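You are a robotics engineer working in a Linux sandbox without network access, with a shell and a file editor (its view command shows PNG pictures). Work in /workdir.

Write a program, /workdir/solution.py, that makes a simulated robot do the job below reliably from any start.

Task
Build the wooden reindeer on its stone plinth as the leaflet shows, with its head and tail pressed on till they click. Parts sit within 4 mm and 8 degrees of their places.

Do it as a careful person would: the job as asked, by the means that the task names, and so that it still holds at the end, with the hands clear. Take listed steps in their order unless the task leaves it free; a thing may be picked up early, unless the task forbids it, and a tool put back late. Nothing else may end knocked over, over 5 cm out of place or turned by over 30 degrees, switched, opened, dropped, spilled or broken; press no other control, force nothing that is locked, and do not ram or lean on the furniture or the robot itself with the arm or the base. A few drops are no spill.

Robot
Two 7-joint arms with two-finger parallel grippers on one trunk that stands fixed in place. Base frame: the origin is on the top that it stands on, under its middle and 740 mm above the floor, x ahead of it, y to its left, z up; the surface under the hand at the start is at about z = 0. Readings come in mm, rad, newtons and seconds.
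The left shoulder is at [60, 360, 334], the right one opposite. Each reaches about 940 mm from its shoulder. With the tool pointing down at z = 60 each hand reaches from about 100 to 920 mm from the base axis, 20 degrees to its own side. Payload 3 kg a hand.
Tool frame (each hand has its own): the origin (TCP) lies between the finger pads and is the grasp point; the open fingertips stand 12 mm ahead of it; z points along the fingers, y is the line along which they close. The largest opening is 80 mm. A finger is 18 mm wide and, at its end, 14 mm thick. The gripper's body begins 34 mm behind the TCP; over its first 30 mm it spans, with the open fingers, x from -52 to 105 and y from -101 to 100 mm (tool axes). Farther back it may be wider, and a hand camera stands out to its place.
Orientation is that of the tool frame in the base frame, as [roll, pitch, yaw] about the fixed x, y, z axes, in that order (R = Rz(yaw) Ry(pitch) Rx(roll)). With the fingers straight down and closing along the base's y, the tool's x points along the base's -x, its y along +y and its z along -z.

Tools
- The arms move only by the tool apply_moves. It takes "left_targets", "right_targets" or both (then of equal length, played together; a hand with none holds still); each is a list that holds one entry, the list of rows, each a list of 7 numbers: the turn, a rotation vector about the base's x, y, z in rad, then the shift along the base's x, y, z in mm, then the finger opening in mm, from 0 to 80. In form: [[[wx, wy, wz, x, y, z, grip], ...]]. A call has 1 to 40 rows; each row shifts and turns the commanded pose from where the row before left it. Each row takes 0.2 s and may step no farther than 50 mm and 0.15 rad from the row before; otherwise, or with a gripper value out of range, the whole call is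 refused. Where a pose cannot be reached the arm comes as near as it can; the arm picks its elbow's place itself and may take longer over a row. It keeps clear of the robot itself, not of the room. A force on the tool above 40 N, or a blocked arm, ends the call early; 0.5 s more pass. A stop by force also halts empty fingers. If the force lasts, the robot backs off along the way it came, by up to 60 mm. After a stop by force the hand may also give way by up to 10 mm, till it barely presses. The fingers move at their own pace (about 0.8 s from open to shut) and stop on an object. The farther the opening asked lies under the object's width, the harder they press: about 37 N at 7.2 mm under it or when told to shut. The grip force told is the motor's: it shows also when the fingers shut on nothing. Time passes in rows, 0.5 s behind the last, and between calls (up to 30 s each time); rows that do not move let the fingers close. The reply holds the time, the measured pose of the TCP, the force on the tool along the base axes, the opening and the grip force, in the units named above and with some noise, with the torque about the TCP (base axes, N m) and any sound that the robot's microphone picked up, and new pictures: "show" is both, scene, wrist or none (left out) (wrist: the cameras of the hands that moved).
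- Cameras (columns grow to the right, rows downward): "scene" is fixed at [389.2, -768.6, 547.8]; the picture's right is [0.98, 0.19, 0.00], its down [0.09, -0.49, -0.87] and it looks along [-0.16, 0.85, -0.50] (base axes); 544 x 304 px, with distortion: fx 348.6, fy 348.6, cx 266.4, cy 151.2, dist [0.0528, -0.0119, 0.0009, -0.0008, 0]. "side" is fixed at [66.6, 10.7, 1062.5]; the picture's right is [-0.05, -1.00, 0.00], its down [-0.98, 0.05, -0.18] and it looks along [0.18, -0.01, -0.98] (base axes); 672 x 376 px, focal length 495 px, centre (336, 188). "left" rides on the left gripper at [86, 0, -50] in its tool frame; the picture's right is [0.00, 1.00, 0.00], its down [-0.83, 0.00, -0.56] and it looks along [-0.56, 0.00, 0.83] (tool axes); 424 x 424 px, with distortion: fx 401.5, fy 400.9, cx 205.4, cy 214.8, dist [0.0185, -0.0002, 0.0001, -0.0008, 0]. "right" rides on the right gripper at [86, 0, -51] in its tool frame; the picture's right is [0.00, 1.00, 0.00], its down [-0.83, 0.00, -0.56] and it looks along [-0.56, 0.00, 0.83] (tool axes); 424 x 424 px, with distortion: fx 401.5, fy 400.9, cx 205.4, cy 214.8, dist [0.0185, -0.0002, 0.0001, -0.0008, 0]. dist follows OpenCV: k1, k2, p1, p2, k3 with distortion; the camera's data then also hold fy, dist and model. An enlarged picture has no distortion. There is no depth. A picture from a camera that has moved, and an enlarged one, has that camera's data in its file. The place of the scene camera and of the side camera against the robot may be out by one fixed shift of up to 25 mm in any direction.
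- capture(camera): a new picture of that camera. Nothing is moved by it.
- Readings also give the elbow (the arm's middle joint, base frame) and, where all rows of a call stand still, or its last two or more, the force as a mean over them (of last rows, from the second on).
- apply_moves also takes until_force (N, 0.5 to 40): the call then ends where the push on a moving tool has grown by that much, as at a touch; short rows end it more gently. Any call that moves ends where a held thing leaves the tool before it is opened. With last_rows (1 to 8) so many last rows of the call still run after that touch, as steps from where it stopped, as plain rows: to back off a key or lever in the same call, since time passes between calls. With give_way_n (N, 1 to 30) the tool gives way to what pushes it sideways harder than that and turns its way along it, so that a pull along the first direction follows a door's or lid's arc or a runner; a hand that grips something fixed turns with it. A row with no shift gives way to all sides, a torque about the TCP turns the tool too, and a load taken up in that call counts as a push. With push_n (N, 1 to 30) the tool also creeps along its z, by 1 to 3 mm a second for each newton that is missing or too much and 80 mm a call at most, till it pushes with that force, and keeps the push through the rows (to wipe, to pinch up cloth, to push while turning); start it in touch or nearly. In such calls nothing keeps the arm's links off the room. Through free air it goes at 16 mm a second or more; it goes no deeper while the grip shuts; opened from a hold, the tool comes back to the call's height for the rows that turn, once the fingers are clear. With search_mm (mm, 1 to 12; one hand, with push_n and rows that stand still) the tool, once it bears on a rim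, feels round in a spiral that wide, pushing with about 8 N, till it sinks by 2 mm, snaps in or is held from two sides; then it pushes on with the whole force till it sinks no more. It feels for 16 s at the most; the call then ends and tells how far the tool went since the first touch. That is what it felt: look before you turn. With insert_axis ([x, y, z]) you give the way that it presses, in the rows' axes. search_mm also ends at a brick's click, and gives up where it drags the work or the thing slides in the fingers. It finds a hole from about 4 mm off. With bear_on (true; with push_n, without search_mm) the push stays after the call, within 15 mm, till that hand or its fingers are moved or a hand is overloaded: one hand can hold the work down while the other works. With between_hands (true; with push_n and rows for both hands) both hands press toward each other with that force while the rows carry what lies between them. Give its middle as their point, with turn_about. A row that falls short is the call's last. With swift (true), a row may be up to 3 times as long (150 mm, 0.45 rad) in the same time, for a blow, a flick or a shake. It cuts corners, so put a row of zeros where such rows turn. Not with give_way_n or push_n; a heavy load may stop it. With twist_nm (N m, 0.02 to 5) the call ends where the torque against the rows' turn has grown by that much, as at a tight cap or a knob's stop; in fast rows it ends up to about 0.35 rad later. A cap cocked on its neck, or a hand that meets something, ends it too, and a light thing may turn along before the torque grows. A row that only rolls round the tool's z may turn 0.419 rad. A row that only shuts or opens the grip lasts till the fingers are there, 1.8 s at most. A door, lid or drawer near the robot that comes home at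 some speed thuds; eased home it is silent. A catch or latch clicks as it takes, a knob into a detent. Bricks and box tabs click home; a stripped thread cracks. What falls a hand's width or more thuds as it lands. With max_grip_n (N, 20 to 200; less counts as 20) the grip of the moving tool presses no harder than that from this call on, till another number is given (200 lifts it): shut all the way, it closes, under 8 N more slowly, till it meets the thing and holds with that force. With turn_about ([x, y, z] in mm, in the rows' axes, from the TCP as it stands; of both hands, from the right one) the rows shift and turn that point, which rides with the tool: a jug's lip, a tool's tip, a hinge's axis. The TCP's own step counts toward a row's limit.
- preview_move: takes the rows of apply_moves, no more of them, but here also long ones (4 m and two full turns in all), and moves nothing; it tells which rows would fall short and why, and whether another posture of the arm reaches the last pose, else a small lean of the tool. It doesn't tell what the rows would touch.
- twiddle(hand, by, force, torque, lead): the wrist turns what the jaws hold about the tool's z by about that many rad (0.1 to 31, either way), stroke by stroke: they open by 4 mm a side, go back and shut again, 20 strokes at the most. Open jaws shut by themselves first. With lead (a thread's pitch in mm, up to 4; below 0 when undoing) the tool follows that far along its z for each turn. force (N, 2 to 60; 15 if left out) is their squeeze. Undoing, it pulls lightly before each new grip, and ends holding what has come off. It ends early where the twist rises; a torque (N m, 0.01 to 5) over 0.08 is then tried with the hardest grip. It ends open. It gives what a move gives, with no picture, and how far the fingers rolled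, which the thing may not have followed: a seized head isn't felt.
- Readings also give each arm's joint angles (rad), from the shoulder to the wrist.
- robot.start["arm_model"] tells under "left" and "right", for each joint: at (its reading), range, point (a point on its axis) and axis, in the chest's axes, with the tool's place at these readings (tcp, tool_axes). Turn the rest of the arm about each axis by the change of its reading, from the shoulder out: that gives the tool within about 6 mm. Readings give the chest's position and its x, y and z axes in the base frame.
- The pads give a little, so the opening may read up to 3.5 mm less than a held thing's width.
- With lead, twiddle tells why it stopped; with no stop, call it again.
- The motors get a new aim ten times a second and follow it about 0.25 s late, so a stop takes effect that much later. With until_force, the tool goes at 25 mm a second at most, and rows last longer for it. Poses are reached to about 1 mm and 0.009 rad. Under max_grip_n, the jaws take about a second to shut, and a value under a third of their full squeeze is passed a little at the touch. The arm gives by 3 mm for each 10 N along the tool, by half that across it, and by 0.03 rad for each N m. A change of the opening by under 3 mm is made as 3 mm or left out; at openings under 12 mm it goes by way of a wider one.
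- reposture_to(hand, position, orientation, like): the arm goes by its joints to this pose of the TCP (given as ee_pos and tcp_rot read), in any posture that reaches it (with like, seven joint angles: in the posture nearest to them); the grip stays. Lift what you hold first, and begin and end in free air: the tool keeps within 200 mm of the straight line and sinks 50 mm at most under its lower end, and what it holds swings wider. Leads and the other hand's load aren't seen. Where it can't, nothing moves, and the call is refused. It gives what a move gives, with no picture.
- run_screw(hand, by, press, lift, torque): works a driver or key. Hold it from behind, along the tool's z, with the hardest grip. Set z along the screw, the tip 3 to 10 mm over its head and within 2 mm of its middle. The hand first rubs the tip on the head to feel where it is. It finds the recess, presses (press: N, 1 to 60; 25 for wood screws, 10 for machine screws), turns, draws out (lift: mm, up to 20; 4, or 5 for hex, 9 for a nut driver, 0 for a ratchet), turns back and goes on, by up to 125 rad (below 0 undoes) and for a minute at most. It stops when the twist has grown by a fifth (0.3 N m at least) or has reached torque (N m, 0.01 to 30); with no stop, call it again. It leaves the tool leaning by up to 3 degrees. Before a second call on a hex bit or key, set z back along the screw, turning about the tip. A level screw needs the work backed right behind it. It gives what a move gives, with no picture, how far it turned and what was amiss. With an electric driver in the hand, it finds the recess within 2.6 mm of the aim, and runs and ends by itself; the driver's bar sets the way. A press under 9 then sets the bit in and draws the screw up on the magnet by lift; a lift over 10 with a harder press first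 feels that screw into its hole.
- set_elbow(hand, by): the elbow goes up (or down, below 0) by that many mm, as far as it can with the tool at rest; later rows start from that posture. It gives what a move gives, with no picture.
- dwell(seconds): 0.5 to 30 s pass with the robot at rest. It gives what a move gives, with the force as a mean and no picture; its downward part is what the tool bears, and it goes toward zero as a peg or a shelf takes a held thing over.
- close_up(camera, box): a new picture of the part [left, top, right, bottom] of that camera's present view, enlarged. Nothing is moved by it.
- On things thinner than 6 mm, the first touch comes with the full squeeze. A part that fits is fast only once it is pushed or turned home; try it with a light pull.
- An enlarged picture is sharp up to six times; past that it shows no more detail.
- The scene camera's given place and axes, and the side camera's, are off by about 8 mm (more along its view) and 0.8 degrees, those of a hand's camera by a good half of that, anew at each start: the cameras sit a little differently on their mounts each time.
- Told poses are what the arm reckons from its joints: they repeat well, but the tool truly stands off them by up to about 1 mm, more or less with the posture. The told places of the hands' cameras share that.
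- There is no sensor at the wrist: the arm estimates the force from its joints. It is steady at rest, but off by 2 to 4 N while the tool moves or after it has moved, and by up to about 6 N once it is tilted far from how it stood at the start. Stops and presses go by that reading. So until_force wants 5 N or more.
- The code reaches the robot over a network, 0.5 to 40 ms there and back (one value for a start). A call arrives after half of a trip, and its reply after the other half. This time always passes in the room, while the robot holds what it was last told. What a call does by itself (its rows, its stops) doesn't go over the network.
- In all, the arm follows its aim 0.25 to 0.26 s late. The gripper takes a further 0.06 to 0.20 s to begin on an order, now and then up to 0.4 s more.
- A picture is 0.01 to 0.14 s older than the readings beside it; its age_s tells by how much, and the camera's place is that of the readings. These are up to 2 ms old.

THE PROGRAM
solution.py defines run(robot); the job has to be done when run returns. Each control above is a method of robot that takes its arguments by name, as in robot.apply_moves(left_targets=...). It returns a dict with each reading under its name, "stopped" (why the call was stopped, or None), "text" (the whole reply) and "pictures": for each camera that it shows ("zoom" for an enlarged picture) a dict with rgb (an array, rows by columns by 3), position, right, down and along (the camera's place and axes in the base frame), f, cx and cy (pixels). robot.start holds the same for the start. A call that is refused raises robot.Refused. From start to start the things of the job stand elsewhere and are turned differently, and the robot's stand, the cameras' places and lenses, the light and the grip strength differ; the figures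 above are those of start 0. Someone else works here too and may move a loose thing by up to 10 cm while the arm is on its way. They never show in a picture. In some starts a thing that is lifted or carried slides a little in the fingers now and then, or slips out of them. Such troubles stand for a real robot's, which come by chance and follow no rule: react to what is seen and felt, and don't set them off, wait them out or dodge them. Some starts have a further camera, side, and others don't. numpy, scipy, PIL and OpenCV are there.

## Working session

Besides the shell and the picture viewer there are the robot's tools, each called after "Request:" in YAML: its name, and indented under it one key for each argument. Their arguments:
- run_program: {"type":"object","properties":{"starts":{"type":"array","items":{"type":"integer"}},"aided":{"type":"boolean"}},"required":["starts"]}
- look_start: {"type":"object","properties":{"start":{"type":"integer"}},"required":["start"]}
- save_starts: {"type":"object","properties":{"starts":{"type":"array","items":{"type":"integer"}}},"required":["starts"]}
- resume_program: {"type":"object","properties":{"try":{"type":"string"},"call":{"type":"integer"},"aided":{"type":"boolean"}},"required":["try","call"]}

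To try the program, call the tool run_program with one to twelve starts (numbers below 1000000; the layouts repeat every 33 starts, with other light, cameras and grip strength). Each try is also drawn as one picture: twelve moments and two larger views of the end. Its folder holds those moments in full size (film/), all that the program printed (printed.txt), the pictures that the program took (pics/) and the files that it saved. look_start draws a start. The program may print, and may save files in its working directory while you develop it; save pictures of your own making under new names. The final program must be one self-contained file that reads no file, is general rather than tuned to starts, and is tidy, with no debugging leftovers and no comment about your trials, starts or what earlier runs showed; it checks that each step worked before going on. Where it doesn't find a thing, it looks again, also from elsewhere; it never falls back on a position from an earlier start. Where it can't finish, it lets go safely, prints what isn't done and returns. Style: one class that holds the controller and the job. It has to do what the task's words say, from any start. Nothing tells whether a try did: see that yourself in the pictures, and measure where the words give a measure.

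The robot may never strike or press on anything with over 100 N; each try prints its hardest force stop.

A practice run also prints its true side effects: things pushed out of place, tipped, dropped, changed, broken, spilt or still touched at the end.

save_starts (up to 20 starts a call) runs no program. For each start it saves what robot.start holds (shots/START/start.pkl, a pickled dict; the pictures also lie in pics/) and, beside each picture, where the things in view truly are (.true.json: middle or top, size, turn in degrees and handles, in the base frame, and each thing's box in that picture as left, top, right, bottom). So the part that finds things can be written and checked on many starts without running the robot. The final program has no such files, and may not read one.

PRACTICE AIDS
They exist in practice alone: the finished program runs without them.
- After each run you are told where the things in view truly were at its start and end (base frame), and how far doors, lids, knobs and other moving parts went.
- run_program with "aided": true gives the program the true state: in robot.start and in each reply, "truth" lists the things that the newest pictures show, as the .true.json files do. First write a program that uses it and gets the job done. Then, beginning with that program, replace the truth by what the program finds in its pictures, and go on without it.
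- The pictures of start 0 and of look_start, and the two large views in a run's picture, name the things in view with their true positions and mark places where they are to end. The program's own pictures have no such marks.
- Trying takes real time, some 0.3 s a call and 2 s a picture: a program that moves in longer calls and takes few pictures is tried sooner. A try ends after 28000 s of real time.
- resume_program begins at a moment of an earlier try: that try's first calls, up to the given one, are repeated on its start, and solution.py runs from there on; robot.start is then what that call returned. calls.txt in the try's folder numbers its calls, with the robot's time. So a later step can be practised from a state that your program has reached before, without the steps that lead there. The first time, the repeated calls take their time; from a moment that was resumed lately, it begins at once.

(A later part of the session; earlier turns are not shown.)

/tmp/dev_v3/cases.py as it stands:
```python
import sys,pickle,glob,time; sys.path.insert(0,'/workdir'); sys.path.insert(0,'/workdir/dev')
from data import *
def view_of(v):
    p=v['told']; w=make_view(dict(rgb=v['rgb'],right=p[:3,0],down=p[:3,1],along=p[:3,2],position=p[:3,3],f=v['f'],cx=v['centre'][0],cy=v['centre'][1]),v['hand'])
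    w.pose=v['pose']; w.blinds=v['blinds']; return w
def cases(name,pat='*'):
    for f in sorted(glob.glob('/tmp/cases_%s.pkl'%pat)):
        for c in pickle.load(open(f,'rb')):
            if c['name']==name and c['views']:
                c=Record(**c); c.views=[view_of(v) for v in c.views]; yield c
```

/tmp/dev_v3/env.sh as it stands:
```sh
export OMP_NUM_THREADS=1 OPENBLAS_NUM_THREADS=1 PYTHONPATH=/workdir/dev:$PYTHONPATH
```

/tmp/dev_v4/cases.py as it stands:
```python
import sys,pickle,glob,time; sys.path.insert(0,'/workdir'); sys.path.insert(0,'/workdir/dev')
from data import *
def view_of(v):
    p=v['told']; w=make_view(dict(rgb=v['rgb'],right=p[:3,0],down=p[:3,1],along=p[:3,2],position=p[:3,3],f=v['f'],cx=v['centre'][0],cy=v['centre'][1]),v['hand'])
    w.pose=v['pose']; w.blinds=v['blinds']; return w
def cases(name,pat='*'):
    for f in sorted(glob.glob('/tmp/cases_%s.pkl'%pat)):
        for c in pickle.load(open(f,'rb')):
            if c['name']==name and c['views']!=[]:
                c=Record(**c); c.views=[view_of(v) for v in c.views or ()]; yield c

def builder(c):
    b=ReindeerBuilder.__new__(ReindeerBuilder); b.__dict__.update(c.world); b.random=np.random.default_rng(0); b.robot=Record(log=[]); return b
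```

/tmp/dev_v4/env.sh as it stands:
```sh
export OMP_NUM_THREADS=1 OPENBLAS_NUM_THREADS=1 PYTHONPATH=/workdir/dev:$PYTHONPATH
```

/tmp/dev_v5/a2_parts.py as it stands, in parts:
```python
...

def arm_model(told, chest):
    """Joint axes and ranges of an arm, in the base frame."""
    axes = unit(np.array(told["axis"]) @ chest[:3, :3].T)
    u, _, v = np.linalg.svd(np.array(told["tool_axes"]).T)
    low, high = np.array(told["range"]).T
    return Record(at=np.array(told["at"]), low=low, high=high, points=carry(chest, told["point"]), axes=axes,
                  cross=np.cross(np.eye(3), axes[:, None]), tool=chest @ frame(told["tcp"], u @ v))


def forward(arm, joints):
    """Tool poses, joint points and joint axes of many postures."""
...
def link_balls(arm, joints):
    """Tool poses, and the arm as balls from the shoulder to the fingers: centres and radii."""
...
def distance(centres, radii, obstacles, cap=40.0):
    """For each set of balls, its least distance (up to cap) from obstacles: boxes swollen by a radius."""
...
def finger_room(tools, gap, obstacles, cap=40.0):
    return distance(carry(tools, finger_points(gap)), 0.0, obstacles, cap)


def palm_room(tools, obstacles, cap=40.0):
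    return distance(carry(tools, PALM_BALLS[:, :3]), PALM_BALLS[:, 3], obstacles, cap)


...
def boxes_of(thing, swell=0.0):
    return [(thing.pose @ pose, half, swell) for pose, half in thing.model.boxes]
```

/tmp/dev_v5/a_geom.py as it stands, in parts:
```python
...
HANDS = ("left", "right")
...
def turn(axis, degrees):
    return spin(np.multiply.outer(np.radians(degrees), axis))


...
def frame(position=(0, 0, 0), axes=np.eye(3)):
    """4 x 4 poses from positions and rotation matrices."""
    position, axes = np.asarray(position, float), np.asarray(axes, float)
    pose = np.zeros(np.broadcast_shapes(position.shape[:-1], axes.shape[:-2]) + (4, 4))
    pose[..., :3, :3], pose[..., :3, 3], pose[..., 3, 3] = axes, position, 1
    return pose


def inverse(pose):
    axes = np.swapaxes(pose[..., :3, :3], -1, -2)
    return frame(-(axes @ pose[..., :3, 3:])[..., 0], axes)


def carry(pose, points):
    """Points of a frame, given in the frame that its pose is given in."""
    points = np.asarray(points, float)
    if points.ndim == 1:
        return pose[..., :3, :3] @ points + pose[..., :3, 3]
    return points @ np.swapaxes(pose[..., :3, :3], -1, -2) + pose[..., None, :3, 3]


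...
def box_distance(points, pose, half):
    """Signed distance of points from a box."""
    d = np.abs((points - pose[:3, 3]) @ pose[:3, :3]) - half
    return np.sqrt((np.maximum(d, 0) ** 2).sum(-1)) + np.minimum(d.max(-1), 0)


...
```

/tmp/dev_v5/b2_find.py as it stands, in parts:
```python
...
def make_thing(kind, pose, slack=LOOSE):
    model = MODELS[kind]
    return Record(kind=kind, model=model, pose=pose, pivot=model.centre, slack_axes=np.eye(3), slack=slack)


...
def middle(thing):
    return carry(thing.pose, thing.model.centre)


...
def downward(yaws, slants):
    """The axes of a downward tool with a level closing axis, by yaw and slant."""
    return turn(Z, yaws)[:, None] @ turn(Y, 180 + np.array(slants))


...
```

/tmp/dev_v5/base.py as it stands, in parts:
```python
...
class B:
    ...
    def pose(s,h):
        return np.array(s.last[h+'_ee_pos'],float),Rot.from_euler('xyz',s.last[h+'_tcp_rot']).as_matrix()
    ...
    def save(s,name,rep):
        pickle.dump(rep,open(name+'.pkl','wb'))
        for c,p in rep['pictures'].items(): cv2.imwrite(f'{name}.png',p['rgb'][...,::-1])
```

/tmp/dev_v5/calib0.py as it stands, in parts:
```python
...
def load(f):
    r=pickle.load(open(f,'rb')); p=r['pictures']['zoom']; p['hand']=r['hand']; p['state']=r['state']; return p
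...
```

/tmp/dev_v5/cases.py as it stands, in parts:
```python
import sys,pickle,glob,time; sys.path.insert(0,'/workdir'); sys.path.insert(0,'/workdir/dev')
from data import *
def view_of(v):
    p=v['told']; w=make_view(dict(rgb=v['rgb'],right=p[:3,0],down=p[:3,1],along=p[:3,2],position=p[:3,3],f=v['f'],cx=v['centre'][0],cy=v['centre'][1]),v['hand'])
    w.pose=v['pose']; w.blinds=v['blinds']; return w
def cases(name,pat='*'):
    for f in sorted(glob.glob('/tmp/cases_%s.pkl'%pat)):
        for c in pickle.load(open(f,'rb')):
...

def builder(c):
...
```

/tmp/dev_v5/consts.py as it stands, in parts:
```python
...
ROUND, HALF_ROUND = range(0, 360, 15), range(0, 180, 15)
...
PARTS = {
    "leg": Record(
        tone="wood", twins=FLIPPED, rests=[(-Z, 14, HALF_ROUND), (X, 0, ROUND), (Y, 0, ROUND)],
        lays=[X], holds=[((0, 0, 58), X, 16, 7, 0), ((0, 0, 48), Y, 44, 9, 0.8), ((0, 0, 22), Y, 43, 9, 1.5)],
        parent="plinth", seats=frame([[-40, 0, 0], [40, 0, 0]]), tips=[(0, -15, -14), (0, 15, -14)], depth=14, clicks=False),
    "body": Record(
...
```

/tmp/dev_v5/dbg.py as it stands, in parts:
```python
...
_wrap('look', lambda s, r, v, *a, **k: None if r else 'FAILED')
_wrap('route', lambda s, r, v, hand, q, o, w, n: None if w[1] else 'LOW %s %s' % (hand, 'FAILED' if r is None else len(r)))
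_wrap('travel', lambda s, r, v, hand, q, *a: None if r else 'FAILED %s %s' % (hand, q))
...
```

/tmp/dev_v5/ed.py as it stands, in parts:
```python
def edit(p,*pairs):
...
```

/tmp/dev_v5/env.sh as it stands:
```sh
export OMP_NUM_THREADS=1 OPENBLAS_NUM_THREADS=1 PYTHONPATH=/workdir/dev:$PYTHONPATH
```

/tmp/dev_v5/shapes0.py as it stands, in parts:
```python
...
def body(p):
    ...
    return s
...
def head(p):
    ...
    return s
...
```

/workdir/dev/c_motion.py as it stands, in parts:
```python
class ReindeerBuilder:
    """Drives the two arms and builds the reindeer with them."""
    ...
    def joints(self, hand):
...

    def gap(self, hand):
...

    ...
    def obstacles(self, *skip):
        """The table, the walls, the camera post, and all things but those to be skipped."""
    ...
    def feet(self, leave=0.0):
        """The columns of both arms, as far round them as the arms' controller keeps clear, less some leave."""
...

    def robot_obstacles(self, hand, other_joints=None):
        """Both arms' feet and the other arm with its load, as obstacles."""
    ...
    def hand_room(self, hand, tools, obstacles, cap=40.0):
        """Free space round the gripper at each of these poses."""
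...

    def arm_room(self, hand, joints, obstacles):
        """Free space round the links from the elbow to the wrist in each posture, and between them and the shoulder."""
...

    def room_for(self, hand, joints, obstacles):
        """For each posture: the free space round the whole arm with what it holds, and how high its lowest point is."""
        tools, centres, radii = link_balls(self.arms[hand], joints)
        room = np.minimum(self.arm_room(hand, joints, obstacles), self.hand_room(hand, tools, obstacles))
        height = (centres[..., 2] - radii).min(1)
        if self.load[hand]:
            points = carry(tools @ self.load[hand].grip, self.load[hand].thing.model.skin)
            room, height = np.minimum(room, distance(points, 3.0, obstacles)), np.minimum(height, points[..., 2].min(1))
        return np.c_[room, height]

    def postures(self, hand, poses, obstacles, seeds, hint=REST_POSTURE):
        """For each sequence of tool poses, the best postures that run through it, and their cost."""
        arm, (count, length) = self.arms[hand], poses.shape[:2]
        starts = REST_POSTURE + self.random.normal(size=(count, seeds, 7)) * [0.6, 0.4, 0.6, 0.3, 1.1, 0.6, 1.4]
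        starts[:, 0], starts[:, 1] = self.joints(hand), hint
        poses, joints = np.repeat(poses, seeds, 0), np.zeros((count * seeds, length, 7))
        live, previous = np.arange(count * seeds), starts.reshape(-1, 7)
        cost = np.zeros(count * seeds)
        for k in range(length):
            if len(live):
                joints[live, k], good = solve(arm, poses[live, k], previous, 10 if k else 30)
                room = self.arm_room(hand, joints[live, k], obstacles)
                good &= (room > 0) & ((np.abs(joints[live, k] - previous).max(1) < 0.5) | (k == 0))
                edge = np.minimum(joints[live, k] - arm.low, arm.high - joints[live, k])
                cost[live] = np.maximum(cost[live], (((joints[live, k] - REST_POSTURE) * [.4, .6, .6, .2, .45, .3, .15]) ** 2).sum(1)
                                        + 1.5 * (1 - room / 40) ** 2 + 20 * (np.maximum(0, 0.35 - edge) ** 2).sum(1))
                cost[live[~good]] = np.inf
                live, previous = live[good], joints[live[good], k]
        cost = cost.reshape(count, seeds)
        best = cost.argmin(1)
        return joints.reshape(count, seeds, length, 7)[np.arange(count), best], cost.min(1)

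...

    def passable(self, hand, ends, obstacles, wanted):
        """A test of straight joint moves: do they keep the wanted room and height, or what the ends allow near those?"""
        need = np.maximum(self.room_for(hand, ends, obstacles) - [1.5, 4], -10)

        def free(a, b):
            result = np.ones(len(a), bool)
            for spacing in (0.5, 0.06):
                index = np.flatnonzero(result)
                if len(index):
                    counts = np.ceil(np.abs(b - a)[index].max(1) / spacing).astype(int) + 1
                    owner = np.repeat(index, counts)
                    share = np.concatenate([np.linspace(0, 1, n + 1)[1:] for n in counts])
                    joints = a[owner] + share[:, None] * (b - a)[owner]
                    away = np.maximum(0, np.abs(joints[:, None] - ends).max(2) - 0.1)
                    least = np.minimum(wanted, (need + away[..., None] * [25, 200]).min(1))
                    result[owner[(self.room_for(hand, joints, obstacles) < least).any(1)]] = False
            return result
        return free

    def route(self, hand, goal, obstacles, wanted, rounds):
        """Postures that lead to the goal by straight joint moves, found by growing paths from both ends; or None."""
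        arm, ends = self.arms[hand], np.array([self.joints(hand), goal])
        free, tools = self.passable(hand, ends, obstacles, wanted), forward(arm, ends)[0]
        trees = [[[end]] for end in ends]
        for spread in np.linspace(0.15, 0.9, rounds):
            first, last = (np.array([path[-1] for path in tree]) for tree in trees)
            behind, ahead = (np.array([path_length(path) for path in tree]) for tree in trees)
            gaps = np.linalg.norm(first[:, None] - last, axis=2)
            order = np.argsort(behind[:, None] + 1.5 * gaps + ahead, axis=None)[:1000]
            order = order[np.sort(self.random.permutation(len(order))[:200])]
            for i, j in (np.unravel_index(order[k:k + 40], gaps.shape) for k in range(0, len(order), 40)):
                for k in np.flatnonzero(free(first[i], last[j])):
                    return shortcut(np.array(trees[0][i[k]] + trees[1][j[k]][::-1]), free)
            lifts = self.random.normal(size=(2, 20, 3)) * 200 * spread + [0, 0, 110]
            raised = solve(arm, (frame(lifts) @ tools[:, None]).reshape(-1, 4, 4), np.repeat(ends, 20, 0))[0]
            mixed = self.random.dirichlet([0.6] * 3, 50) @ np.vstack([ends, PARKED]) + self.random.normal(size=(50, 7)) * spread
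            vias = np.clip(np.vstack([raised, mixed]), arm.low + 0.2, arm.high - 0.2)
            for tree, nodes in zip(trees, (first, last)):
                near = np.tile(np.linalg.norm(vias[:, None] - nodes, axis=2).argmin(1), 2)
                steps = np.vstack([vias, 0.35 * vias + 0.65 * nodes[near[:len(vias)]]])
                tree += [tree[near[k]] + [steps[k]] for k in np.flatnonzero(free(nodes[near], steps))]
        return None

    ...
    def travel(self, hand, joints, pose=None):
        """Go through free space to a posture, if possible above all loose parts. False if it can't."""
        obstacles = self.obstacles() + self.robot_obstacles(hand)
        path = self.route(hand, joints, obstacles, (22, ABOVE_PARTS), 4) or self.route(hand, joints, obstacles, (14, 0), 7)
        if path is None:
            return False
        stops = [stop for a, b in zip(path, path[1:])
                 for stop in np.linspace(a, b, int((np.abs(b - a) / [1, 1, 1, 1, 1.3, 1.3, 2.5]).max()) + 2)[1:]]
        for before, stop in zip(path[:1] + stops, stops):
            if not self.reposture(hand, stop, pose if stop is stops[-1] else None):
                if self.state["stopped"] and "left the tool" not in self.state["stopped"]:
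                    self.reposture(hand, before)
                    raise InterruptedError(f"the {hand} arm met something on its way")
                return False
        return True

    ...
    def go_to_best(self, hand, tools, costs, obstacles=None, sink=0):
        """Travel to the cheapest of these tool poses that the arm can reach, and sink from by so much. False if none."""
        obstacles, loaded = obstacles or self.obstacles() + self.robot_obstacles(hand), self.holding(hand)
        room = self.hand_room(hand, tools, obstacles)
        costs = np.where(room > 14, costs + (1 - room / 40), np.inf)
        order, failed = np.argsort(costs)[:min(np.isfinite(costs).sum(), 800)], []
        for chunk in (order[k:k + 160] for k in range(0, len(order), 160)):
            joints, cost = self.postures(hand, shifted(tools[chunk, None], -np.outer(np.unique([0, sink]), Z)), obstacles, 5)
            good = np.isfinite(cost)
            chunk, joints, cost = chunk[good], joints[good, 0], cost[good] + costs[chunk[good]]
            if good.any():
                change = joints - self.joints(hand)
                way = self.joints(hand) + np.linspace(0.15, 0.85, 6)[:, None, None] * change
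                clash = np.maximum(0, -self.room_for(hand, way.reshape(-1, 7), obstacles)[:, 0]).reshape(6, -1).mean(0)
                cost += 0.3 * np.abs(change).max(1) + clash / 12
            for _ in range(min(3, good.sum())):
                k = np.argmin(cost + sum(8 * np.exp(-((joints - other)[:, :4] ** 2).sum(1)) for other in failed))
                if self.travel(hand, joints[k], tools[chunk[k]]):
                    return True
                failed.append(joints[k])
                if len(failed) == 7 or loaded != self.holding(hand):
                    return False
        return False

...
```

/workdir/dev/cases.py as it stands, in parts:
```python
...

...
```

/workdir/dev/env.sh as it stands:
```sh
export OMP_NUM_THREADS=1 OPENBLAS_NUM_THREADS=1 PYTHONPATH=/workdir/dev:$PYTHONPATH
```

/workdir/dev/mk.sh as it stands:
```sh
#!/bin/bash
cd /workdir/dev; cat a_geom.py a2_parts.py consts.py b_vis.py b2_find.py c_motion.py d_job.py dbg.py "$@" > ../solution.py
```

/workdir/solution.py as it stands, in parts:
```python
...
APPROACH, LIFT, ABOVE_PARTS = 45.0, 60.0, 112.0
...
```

```bash
cd /workdir; . dev/env.sh; pkill -f "replay.py 019_start203"; cat > /tmp/t11.py <<'E'
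from cases import *
log=pickle.load(open('/workdir/runs/019_start203/log.pkl','rb'))
b=ReindeerBuilder(Record(start=log[0][2])); b.state=log[383][2]
pl=frame([319.1,72.5,22],turn(Z,109.5)); body=pl@frame([0,0,70],turn(Z,180)); head=body@frame([43,0,72])
b.built=[make_thing('plinth',pl),make_thing('body',body),make_thing('head',head)]+[make_thing('antler',head@s) for s in PARTS['antler'].seats]
ob=[x for t in b.built for x in boxes_of(t)]
a=b.joints('right'); g=np.array(log[384][1]['like'])
s=np.linspace(0,.3,31); q=a+s[:,None]*(g-a)
tool=forward(b.arms['right'],q)[0]
for k in range(31): print('%.2f'%s[k],tool[k,:3,3],b.room_for('right',q[k:k+1],ob)[0])
print(np.ceil(np.abs(g-a).max()/.06)+1)
E
python3 /tmp/t11.py; cat /tmp/r216.txt
```

```text
0.00 [300.92  22.02 279.91] [  7.87 262.63]
0.01 [303.59  19.1  278.3 ] [  5.18 260.87]
0.02 [306.23  16.16 276.7 ] [  3.34 259.07]
0.03 [308.83  13.19 275.09] [  1.25 257.27]
0.04 [311.4  10.2 273.5] [ -0.24 255.47]
0.05 [313.93   7.18 271.9 ] [ -0.6  253.68]
0.06 [316.43   4.14 270.31] [ -1.65 251.89]
0.07 [318.89   1.08 268.72] [  1.93 250.1 ]
0.08 [321.32  -2.01 267.14] [  5.67 248.32]
0.09 [323.72  -5.12 265.56] [  9.06 246.54]
0.10 [326.07  -8.25 263.99] [ 12.78 244.76]
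0.11 [328.4  -11.4  262.41] [ 15.5  242.99]
0.12 [330.68 -14.58 260.85] [ 16.64 241.22]
0.13 [332.93 -17.77 259.29] [ 18.64 239.46]
0.14 [335.15 -20.99 257.73] [ 21.02 237.7 ]
0.15 [337.33 -24.23 256.17] [ 22.15 235.95]
0.16 [339.47 -27.49 254.63] [ 19.9 234.2]
0.17 [341.57 -30.76 253.08] [ 18.02 232.45]
0.18 [343.64 -34.06 251.54] [ 15.95 230.71]
0.19 [345.67 -37.38 250.01] [ 13.62 228.98]
0.20 [347.66 -40.71 248.48] [ 11.95 227.25]
0.21 [349.62 -44.06 246.96] [ 10.53 225.52]
0.22 [351.54 -47.43 245.44] [  9.07 223.8 ]
0.23 [353.42 -50.82 243.93] [  8.   222.09]
0.24 [355.26 -54.22 242.42] [  7.55 220.38]
0.25 [357.07 -57.64 240.92] [  5.46 218.67]
0.26 [358.84 -61.08 239.43] [  2.95 216.98]
0.27 [360.56 -64.53 237.94] [  1.39 215.29]
0.28 [362.26 -68.   236.46] [  0.44 213.6 ]
0.29 [363.91 -71.48 234.98] [  1.93 211.92]
0.30 [365.52 -74.98 233.51] [  4.76 210.25]
9.0
```

```bash
cd /workdir/dev; . ./env.sh; cp ../solution.py /tmp/sol_old.py; python3 - <<'E'
from ed import edit
edit('c_motion.py',
(('''    def room_for(self, hand, joints, obstacles):''','''    def postures(self'''),'''    def room_for(self, hand, joints, obstacles):
        """For each posture: the free space round the hand with what it holds, that round the arm, and their least height."""
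        tools, centres, radii = link_balls(self.arms[hand], joints)
        room, height = self.hand_room(hand, tools, obstacles), (centres[..., 2] - radii).min(1)
        if self.load[hand]:
            points = carry(tools @ self.load[hand].grip, self.load[hand].thing.model.skin)
            room, height = np.minimum(room, distance(points, 3.0, obstacles)), np.minimum(height, points[..., 2].min(1))
        return np.c_[room, self.arm_room(hand, joints, obstacles), height]

'''),
(('''    def passable(self''','''    def route(self'''),'''    def passable(self, hand, ends, obstacles, wanted):
        """A test of straight joint moves: do they keep the wanted room and height, or what the ends allow near those?"""
        need = np.maximum(self.room_for(hand, ends, obstacles) - [1.5, 1.5, 4], -10)

        def marks(joints):
            return carry(forward(self.arms[hand], joints)[0], HAND_MARKS)

        def least(joints):
            moved_by = np.linalg.norm(marks(joints)[:, None] - marks(ends), axis=3).max(2)
            turned_by = np.abs(joints[:, None] - ends).max(2)
            growth = np.stack([(moved_by - 25) / 12, 25 * (turned_by - 0.1), 200 * (turned_by - 0.1)], -1)
            return np.minimum(wanted, (need + np.maximum(0, growth)).min(1))

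        def free(a, b):
            result, counts = np.ones(len(a), bool), (np.abs(b - a).max(1) / 0.3).astype(int) + 1
            owner = np.repeat(np.arange(len(a)), counts)
            steps = (b - a)[owner] / counts[owner, None]
            joints = a[owner] + np.concatenate([np.arange(count) + 0.5 for count in counts])[:, None] * steps
            for ample in (np.inf, 36, -np.inf):  # the steps get finer wherever the hand has less room than this
                room = self.room_for(hand, joints, obstacles)
                result[owner[(room < least(joints)).any(1)]] = False
                again = result[owner] & (room[:, 0] < ample)
                if not again.any():
                    break
                owner, joints, steps = (np.repeat(array[again], 5, 0) for array in (owner, joints, steps / 5))
                joints += np.resize(np.arange(-2, 3), len(owner))[:, None] * steps
            return result
        return free

'''),
("(22, ABOVE_PARTS), 4) or self.route(hand, joints, obstacles, (14, 0), 7)","(22, 22, ABOVE_PARTS), 4) or self.route(hand, joints, obstacles, (14, 14, 0), 7)"),
("obstacles)[:, 0]).reshape(6, -1).mean(0)","obstacles)[:, :2].min(1)).reshape(6, -1).mean(0)"))
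edit('a2_parts.py',('''

def arm_model(''','''HAND_MARKS = np.array([(0, 0, 12), (0, 100, -40), (0, -100, -40), (93, 0, -67)], float)


def arm_model('''))
edit('dbg.py',("None if w[1] else","None if w[2] else"))
E
grep -n "HAND_MARKS" a_geom.py a2_parts.py; cd ..; ./dev/mk.sh; cat /tmp/r216.txt; cat > /tmp/t12.py <<'E'
from cases import *
import importlib.util
spec=importlib.util.spec_from_file_location('old','/tmp/sol_old.py'); O=importlib.util.module_from_spec(spec); spec.loader.exec_module(O)
stat={'old':[], 'new':[]}
for n,c in enumerate(cases('travel',sys.argv[1])):
    b=builder(c); o=O.ReindeerBuilder.__new__(O.ReindeerBuilder); o.__dict__.update(b.__dict__); o.random=np.random.default_rng(0)
    ob=b.obstacles()+b.robot_obstacles(c.hand); line=''
    for name,x,tiers in (('old',o,((22,112),(14,0))),('new',b,((22,22,112),(14,14,0)))):
        t0=time.time(); tier=0; p=x.route(c.hand,c.goal,ob,tiers[0],4)
        if p is None: tier=1; p=x.route(c.hand,c.goal,ob,tiers[1],7)
        dt=time.time()-t0
        if p is None: stat[name].append((2,dt,99,0)); line+=' %s FAIL'%name; continue
        q=np.vstack([np.linspace(u,v,int(np.abs(u-v).max()/.01)+2) for u,v in zip(p,p[1:])]); r=b.room_for(c.hand,q,ob)[:,0]
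        dip=r.min()-min(r[0],r[-1]); stat[name].append((tier,dt,r.min() if dip<-2.5 else 99,len(p)))
        line+=' %s t%d n%d min %.1f ends %.1f %.1f'%(name,tier,len(p),r.min(),r[0],r[-1])
    if stat['old'][-1][0]!=stat['new'][-1][0] or min(stat['old'][-1][2],stat['new'][-1][2])<8: print(c.run,c.call,c.hand,line,flush=True)
for k,s in stat.items(): s=np.array(s); print(k,len(s),np.bincount(s[:,0].astype(int),minlength=3),'time',s[:,1].sum(),'dips<8',(s[:,2]<8).sum(),'<3',(s[:,2]<3).sum(),'len',s[:,3].mean())
E
(timeout 570 python3 /tmp/t12.py '018_start1[89]*' > /tmp/o1.txt 2>&1 &); timeout 570 python3 /tmp/t12.py '017_*' > /tmp/o2.txt 2>&1; cat /tmp/o1.txt /tmp/o2.txt
```

```text
a2_parts.py:103:HAND_MARKS = np.array([(0, 0, 12), (0, 100, -40), (0, -100, -40), (93, 0, -67)], float)
018_start190 512 right  old t0 n3 min 5.9 ends 11.2 40.0 new t0 n3 min 11.2 ends 11.2 40.0
old 300 [290   6   4] time 111.0888421535492 dips<8 1 <3 0 len 2.49
new 300 [290   6   4] time 175.2768063545227 dips<8 0 <3 0 len 2.5
017_start152 311 left  old t0 n4 min 40.0 ends 40.0 40.0 new t1 n4 min 15.0 ends 40.0 40.0
017_start152 464 right  old t0 n3 min 0.8 ends 9.3 40.0 new t0 n3 min 9.3 ends 9.3 40.0
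old 419 [412   3   4] time 118.17952346801758 dips<8 1 <3 1 len 2.455847255369928
new 419 [411   4   4] time 175.09295439720154 dips<8 0 <3 0 len 2.4749403341288785
```

```bash
cd /workdir; . dev/env.sh; cat /tmp/r216.txt; ls /tmp/cases_019*; cat dev/droptest.py dev/dropgen.py
```

```text
ENDED BY : b.build()
         ~~~~~~~^^
  File "/workdir/runs/019_start216/solution.py", line 2060, in build
    raise RuntimeError(f"the {kind} could not be fitted")
RuntimeError: the leg could not be fitted

019_start216 146 310 310 : b.build()
         ~~~~~~~^^
  File "/workdir/runs/019_start216/solution.py", line 2060, in build
    raise RuntimeError(f"the {kind} could not be fitted")
RuntimeError: the leg could not be fitted

/tmp/cases_019_start216.pkl
"""Plans (without a robot) from dropped poses; prints the steps needed."""
from dropgen import *
RNG=np.random.default_rng(0)
class Dry(ReindeerBuilder):
    def inspect(s,t,*a): return True
    def make_way(s,h): pass
    def jaws(s,h,o): s.state=dict(s.state,**{h+'_finger_gap':o}); s.opening[h]=o
    def move(s,h,goal,*a,**k): s.aim[h]=goal; return True
    def lower(s,h,length,*a): s.aim[h]=shifted(s.aim[h],-length*Z); return True
    def in_reach(s,*a): return True
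    def tool(s,h): return s.aim[h]
    def travel(s,h,q,pose=None): s.aim[h]=pose; s.note+=' %s%.0f'%(h[0],angle(pose[:3,2],-Z)); return True
    def lay_aside(s,t,plan): s.note+=' lay(%s %s%.0f)'%(t.kind[:2],plan.hand[0],plan.cost); t.pose=plan.goal
    def pick(s,t,plan):
        h=plan.hand; s.note+=' pinch(%s%.0f w%.0f s%.0f)'%(h[0],plan.cost,plan.width,angle(plan.lift,Z)); s.aim[h]=shifted(plan.start@plan.hold,plan.lift); s.jaws(h,plan.width)
        s.state[h+'_grip_force']=30; s.loose=without(s.loose,t); s.load[h]=Record(thing=t,opening=plan.width+8,grip=inverse(plan.hold)); return True
    def lay_down(s,h):
        t=s.held(h); depth=min(lowest(t),s.hand_room(h,s.tool(h)[None],s.obstacles()[:1],200)[0]); t.pose=shifted(t.pose,-depth*Z)
        s.load[h]=None; s.state[h+'_grip_force']=0; s.loose.append(t); fall=lowest(t); t.pose=drop(s,t,middle(t)[:2],RNG,t.pose); s.note+=' ->%s f%.0f'%((-t.pose[2,:3]).round(1),fall)
    def drag(s,t):
        p=t.pose; ReindeerBuilder.drag(s,t); push=2*(t.pose-p)[:3,3]
        if push.any(): t.pose=drop(s,t,middle(t)[:2],RNG,p,push); s.note+='DRAG%.0f'%np.linalg.norm((t.pose-p)[:3,3])
def trial(n,k,pose,most=7):
    b,t=stage(n,k); t.pose=pose; b.__class__=Dry; b.note=''
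    for h in HANDS: b.state[h+'_grip_force']=0; b.load[h]=None
    for step in range(most):
        plan=b.best_plan(t)
        if plan is None:
            before=b.note; b.make_room(t)
            if b.note==before or any(b.load.values()): return False,b.note+' STUCK'
        elif plan.final: return True,b.note+' go(%s%.0f)'%(plan.hand[0],plan.cost)
        else: b.lay_aside(t,plan)
    return False,b.note+' ENDLESS'
def describe(n,k,pose):
    t=make_thing(ORDER[k],pose); return 'n%d %s at %s low %.0f down %s'%(n,t.kind,middle(t).round(),lowest(t),(-pose[2,:3]).round(2))
if __name__=='__main__':
    cs=pickle.load(open('/workdir/dev/drops%s.pkl'%sys.argv[1],'rb'))
    for i in map(int,sys.argv[2:]) if sys.argv[2:] else range(len(cs)):
        t0=time.time(); ok,note=trial(*cs[i]); print(re.sub(r'\s+',' ',' '.join(map(str,['OK' if ok else 'BAD',sys.argv[1],i,describe(*cs[i]),note,'%.0fs'%(time.time()-t0)]))),flush=True)
"""Makes test poses: parts dropped with a small rigid-body simulation."""
from plantest import *
def stage(n,k):
    b=world(n); b.offset=np.eye(4)
    for j,kind in enumerate(ORDER[:k+1]):
        thing=min((t for t in b.loose if t.kind==kind),key=lambda t:t.pose[2,2])
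        if j==k: return b,thing
        b.loose=without(b.loose,thing); seats=b.seats(kind)
        b.built.append(make_thing(kind,b.choice(kind,seats)[0]))
def drop(b,thing,place,rng,pose=None,push=None):
    m=thing.model; bulk=[s for s in m.solids if not s.paint]
    vol=np.array([ConvexHull(s.points).volume for s in bulk]); com=vol@[s.points.mean(0) for s in bulk]/vol.sum()
    pts=np.vstack([m.corners,m.skin])-com; inertia=0.5*(np.vstack([s.points for s in bulk])-com).var(0).sum()
    obs=[o for o in b.obstacles(thing)[1:]+b.feet(22) if box_distance(np.r_[place,30],o[0],o[1])-o[2]<m.radius+110]
    R=Rotation.random(random_state=rng).as_matrix(); p=np.r_[place,m.radius+25]
    if pose is None and distance((pts@R.T+p)[None],0.,obs)[0]<1: return None
    v=np.r_[rng.normal(size=2)*120,-200]; w=rng.normal(size=3)*4; dt=5e-4
    if pose is not None: R=pose[:3,:3]; p=carry(pose,com); v=v*0; w=w*0; p0=p
    for it in range(2600):
        r=pts@R.T; x=r+p; F=np.zeros(3); T=np.zeros(3); ds=[-x[:,2]]; ns=[np.tile(Z,(len(x),1))]; rs=[r]
        for pose,half,sw in obs:
            if box_distance(p,pose,half)-sw>m.radius*1.5: continue
            d=sw-box_distance(x,pose,half); i=d>0
            if i.any():
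                g=np.stack([box_distance(x[i]+.01*e,pose,half)+d[i]-sw for e in np.eye(3)],1)
                ds.append(d[i]); ns.append(unit(g)); rs.append(r[i])
        d,nn,r=np.concatenate(ds),np.vstack(ns),np.vstack(rs); i=d>0
        if i.any():
            d,nn,r=d[i],nn[i],r[i]; u=v+np.cross(w,r); un=(u*nn).sum(1); ut=u-un[:,None]*nn; s=len(d)**-.75
            fn=np.maximum(0,s*(9e4*d-150*un)); sp=np.linalg.norm(ut,axis=1)+1e-9
            f=fn[:,None]*nn-np.minimum(.7*fn,300*s*sp)[:,None]*ut/sp[:,None]; F=f.sum(0); T=np.cross(r,f).sum(0)-8*inertia*w
        if push is not None and it<900: F=F+np.clip(8000*(p0+push*it/900-p)-100*v,-15000,15000)*[1,1,0]
        v=v+dt*(F-9810*Z); w=w+dt*T/inertia; p=p+dt*v; R=spin(dt*w)@R
        if it>300+900*(push is not None) and i.any() and np.linalg.norm(v)<1.5 and np.linalg.norm(w)<.05: break
    return frame(p-R@com,R)
if __name__=='__main__':
    seed=int(sys.argv[1]); rng=np.random.default_rng(seed); out=[]; ns=[int(x) for x in __import__('os').listdir('/workdir/shots') if int(x)<33]
    while len(out)<int(sys.argv[2]):
        n=int(rng.choice(ns)); k=[0,1,2,3,4,4,5,6,7][len(out)%9]; b,t=stage(n,k); s=rng.random()
        place=(1-s)*middle(t)[:2]+s*b.built[0].pose[:2,3]+rng.normal(size=2)*75
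        if not b.on_table(place): continue
        pose=drop(b,t,place,rng)
        if pose is not None and np.isfinite(pose).all() and 0<carry(pose,t.model.centre)[2]<100: out.append((n,k,pose))
    pickle.dump(out,open('/workdir/dev/drops%d.pkl'%seed,'wb'))
```

```bash
cd /workdir; . dev/env.sh; cat > /tmp/t13.py <<'E'
from droptest import *
c=[c for c in cases('best_plan','019_start216') if c.call==223][0]
b=builder(c); b.offset=np.eye(4); t=b.loose[c.index]
print('sheet',b.sheet.pose[:3,3],np.degrees(np.arctan2(b.sheet.pose[1,0],b.sheet.pose[0,0])),b.bounds.far,b.bounds.left,b.bounds.right,len(b.misses))
for x in b.loose+b.built: print(x.kind,middle(x))
print({h:(b.gap(h),b.joints(h)) for h in HANDS})
points, obstacles = carry(t.pose, t.model.skin), b.obstacles(t) + b.feet()
top = points[points[:, 2] > points[:, 2].max() - 0.7].mean(0); print('top',top)
ways = turn(Z, ROUND) @ X
room = sum(distance(points + length * ways[:, None], 0.0, obstacles[1:], 100) for length in (10, 25, 50)); print(room, ways[room.argmax()])
for i,o in enumerate(obstacles):
    d=box_distance(top+np.array([0,50,100])[:,None]*Z,o[0],o[1])-o[2]
    if d.min()<110: print(i,o[0][:3,3],o[1],o[2],d)
slants = np.array([-40, -20, 0, 20, 40])
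tips = [[(-slant / 6, y, 12.3) for y in (-11, -7, 7, 11)] for slant in slants]
tools = (frame(top, downward(range(0, 360, 30), slants))[:, :, None] @ inverse(frame(tips))).reshape(-1, 4, 4)
r0=np.minimum(finger_room(tools,0,obstacles),palm_room(tools,obstacles)).reshape(12,5,4).max(2); print(r0)
E
python3 /tmp/t13.py
```

```text
Traceback (most recent call last):
  File "/tmp/t13.py", line 2, in <module>
    c=[c for c in cases('best_plan','019_start216') if c.call==223][0]
                  ^^^^^
NameError: name 'cases' is not defined. Did you mean: 'cast'?
```

```bash
cd /workdir; . dev/env.sh; sed -i '1a from cases import cases,builder' /tmp/t13.py; python3 /tmp/t13.py
```

```text
sheet [510. 286.   0.] -2.0 722.0 610.0 -590.0 0
tail [ 358.57 -303.05   29.42]
head [ 271.89 -272.35   31.64]
body [438.86 207.79  61.58]
antler [ 366.46 -230.98   45.44]
collar [ 157.68 -268.95   -5.09]
antler [ 357.39 -170.63   36.61]
leg [461.55  95.83   7.73]
plinth [514.04 -19.2   11.2 ]
leg [554.04 -18.7   57.19]
{'left': (0.0, array([ 0.91,  0.44, -0.02,  2.  , -0.64,  1.1 , -2.05])), 'right': (0.0, array([ 0.01, -0.6 , -0.01,  2.1 , -0.01,  1.4 ,  0.01]))}
top [456.38 120.93  16.3 ]
[-46.   -46.85 -46.38 -38.73 -24.76  -5.21  11.07  19.05  29.77  41.93  46.9   39.15  17.95   0.83 -16.44 -22.43 -24.32 -25.15 -25.52 -25.21 -24.34 -28.96 -32.81 -39.14] [-0.87  0.5   0.  ]
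0 [ 300.    0. -250.] [1200. 1500.  250.] 0.0 [ 16.3  66.3 116.3]
8 [612.25 282.43 112.84] [ 66 216 146] 3 [41.53 57.8  74.08]
11 [337.06 312.22   9.63] [135. 140.   9.] 0 [ 73.91  87.4  121.66]
12 [514.04 -19.2   11.2 ] [100.  60.  11.] 0 [ 80.85  92.09 124.05]
30 [438.9  207.41  40.09] [64. 21. 20.] 2 [62.55 63.37 83.75]
31 [395.87 209.64  74.98] [10.5 10.5 17. ] 2 [99.51 90.58 94.08]
32 [395.83 210.04  97.47] [4.  4.  5.5] 2 [125.11 103.26 101.09]
[[-16.2   -6.39  -0.21 -20.1  -41.18]
 [  0.97  -1.66  -0.26 -14.04 -40.7 ]
 [ -2.12 -13.33 -23.95 -32.17 -40.31]
 [-30.52 -30.2  -27.55 -28.38 -31.26]
 [-41.58 -30.94 -21.94 -13.38 -19.02]
 [-39.13 -11.56 -12.4   -6.54 -16.31]
 [-60.41 -60.37 -36.84  -6.39 -16.2 ]
 [-57.87 -47.5  -20.14  -1.66   0.97]
 [-40.31 -32.17 -23.95 -13.33  -2.12]
 [-31.26 -28.38 -27.55 -30.2  -30.52]
 [-21.78 -19.4  -21.94 -30.94 -41.58]
 [-16.31  -6.54  -0.44 -11.56 -39.13]]
```

```bash
cd /workdir; ls runs/019_start216/film; rm -f /tmp/m.png; python3 - <<'E'
from PIL import Image
import glob
fs=sorted(glob.glob('/workdir/runs/019_start216/film/*.png'))
ims=[Image.open(fs[i]).convert('RGB') for i in (0,3,4,5,6,11)]
w,h=ims[0].size; print(w,h)
m=Image.new('RGB',(3*w,2*h))
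for i,im in enumerate(ims): m.paste(im,((i%3)*w,(i//3)*h))
m.thumbnail((1700,1200)); m.save('/tmp/m.png')
E
```

```text
00_0s.png
01_21s.png
02_50s.png
03_91s.png
04_125s.png
05_173s.png
06_207s.png
07_269s.png
08_365s.png
09_466s.png
10_584s.png
11_705s.png
640 400
```

View /tmp/m.png

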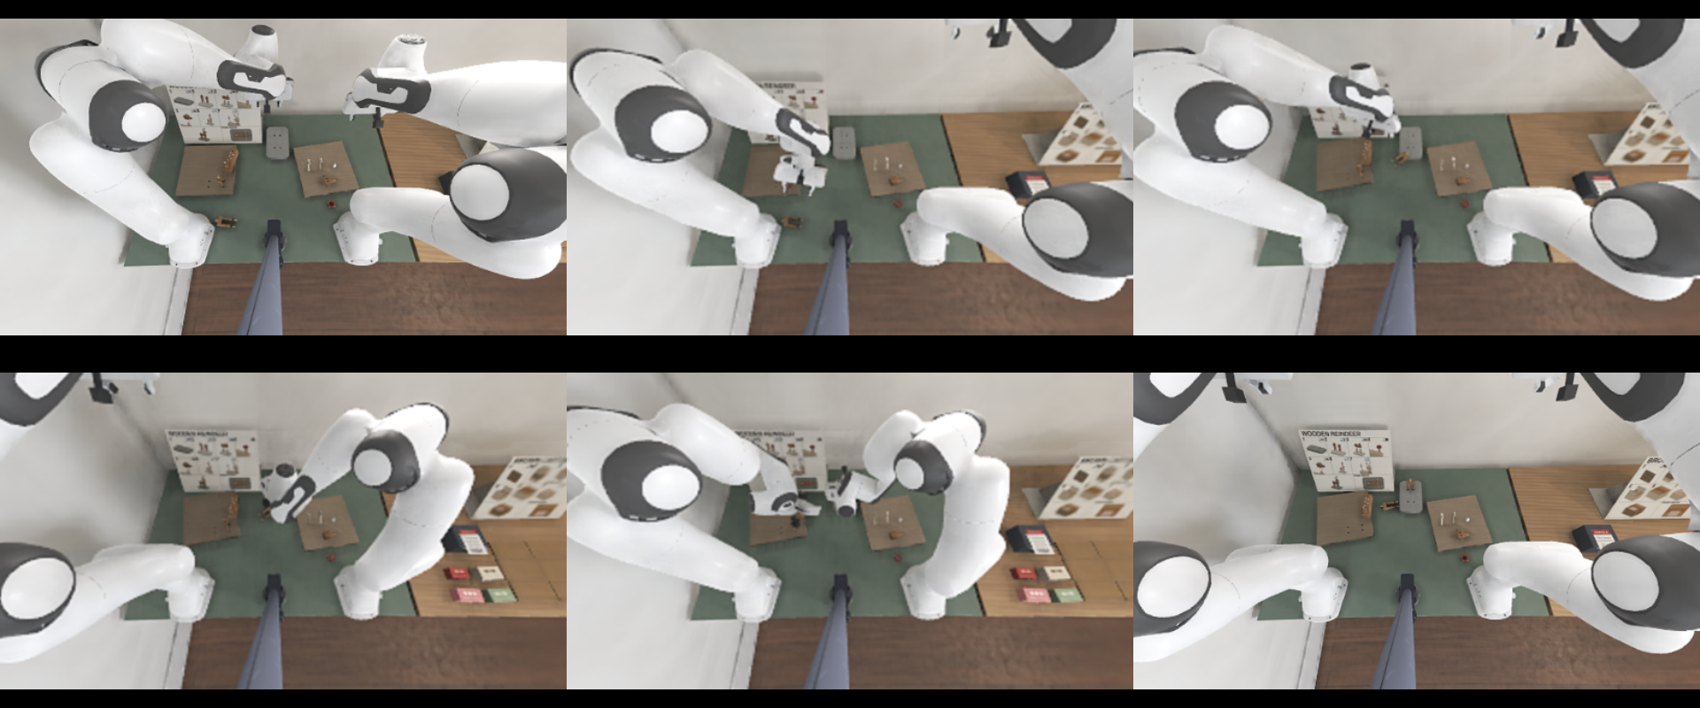

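```bash
cd /workdir; . dev/env.sh; cat > /tmp/t14.py <<'E'
from cases import *
log=pickle.load(open('/workdir/runs/019_start216/log.pkl','rb'))
c=[c for c in cases('best_plan','019_start216')][0]; b=builder(c)
ob=[x for t in b.boards[1:]+[t for t in b.loose if t.kind in('leg','body') and middle(t)[2]>30] for x in boxes_of(t)]
last={h:b.joints(h) for h in HANDS}
for i in range(55,76):
    n,k,r=log[i]
    if n in('reposture_to','apply_moves'):
        h=k.get('hand') or ('left' if 'left_targets' in k else 'right'); q=np.array(r[h+'_joint angles']); b.state=r
        g=np.array(k['like']) if r['stopped'] and 'like' in k else q
        qs=np.linspace(last[h],g,80); room=b.room_for(h,qs,ob); last[h]=q
        print(i,n,h,r['time_s'],r[h+'_ee_pos'],r[h+'_contact_force'],room.min(0),room.argmin(0),r['stopped'] and 'STOP')
        if r['stopped']: print(forward(b.arms[h],qs[::8])[0][:,:3,3])
    else: print(i,n)
E
python3 /tmp/t14.py; ls runs/019_start216/pics | head -40 | tr '\n' ' '
```

```text
55 reposture_to left 103.4 [461.8, 360.7, 571.2] [0.0, -2.7, 1.2] [ 40.    40.   101.47] [0 0 0] None
56 apply_moves right 104.5 [461.9, -359.3, 570.7] [-0.2, 0.8, 0.3] [ 40.   40.  268.1] [0 0 0] None
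57 reposture_to right 106.2 [528.7, -27.0, 333.4] [-0.2, -1.7, 1.6] [ 40.   40.  268.1] [0 0 0] None
58 reposture_to right 108.0 [83.6, 191.8, 59.8] [-1.4, -1.8, 0.0] [40.   40.   42.55] [ 0  0 79] None
59 close_up
60 preview_move
61 apply_moves right 110.3 [85.1, 201.9, 21.4] [-0.3, -1.4, -1.9] [40.   40.    4.08] [ 0  0 79] None
62 apply_moves right 111.2 [85.3, 202.8, 20.4] [-1.7, -1.2, -1.0] [40.   40.    3.57] [ 0  0 79] None
63 apply_moves right 112.5 [86.0, 203.1, 17.0] [-2.4, -0.7, 0.3] [40.   40.   -0.35] [ 0  0 79] None
64 apply_moves right 114.0 [86.0, 203.1, 17.0] [-2.2, -0.2, 0.0] [40.   40.   -0.99] [ 0  0 79] None
65 apply_moves right 115.7 [86.3, 203.0, 33.0] [-2.1, 0.8, -0.9] [40.   40.   -0.99] [0 0 0] None
66 apply_moves right 117.2 [86.0, 203.0, 77.0] [-3.4, 1.2, -1.8] [40.   40.   15.72] [0 0 0] None
67 reposture_to right 119.1 [455.8, 67.7, 225.4] [2.6, -3.5, 0.6] [40.   40.   59.67] [0 0 0] STOP
[[ 87.09 203.3   77.21]
 [146.73 202.46  93.12]
 [204.83 195.11 111.02]
 [260.53 181.54 130.63]
 [313.04 162.16 151.67]
 [361.68 137.52 173.84]
 [405.87 108.23 196.84]
 [445.15  74.99 220.4 ]
 [479.2   38.57 244.26]
 [507.82  -0.27 268.18]]
68 apply_moves right 120.2 [456.5, 67.8, 256.0] [0.0, -0.3, 0.1] [ 40.    40.   198.16] [0 0 0] None
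69 reposture_to right 122.9 [462.1, -358.7, 570.6] [-0.9, 2.1, 0.1] [ 40.    40.   229.37] [0 0 0] None
70 reposture_to left 125.1 [452.3, 115.5, 180.7] [0.0, 0.3, 1.4] [ 40.    40.   155.99] [ 0  0 79] None
71 close_up
72 reposture_to left 127.7 [430.1, -67.2, 280.0] [0.0, -0.4, -0.4] [ 40.    40.   155.99] [0 0 0] None
73 reposture_to left 129.8 [476.5, -21.0, 151.7] [-1.7, -2.5, 1.8] [ 40.    40.   107.23] [ 0  0 79] None
74 close_up
75 reposture_to left 141.6 [500.3, 59.8, 329.8] [-1.1, -3.2, 0.1] [ 40.    40.   107.23] [0 0 0] None
000_left.json 000_left.png 000_right.json 000_right.png 000_scene.json 000_scene.png 000_side.json 000_side.png 007_zoom.json 007_zoom.png 010_zoom.json 010_zoom.png 012_zoom.json 012_zoom.png 014_zoom.json 014_zoom.png 018_zoom.json 018_zoom.png 020_zoom.json 020_zoom.png 022_zoom.json 022_zoom.png 025_zoom.json 025_zoom.png 029_zoom.json 029_zoom.png 033_zoom.json 033_zoom.png 037_zoom.json 037_zoom.png 041_zoom.json 041_zoom.png 046_zoom.json 046_zoom.png 050_zoom.json 050_zoom.png 054_zoom.json 054_zoom.png 057_zoom.json 057_zoom.png 
```

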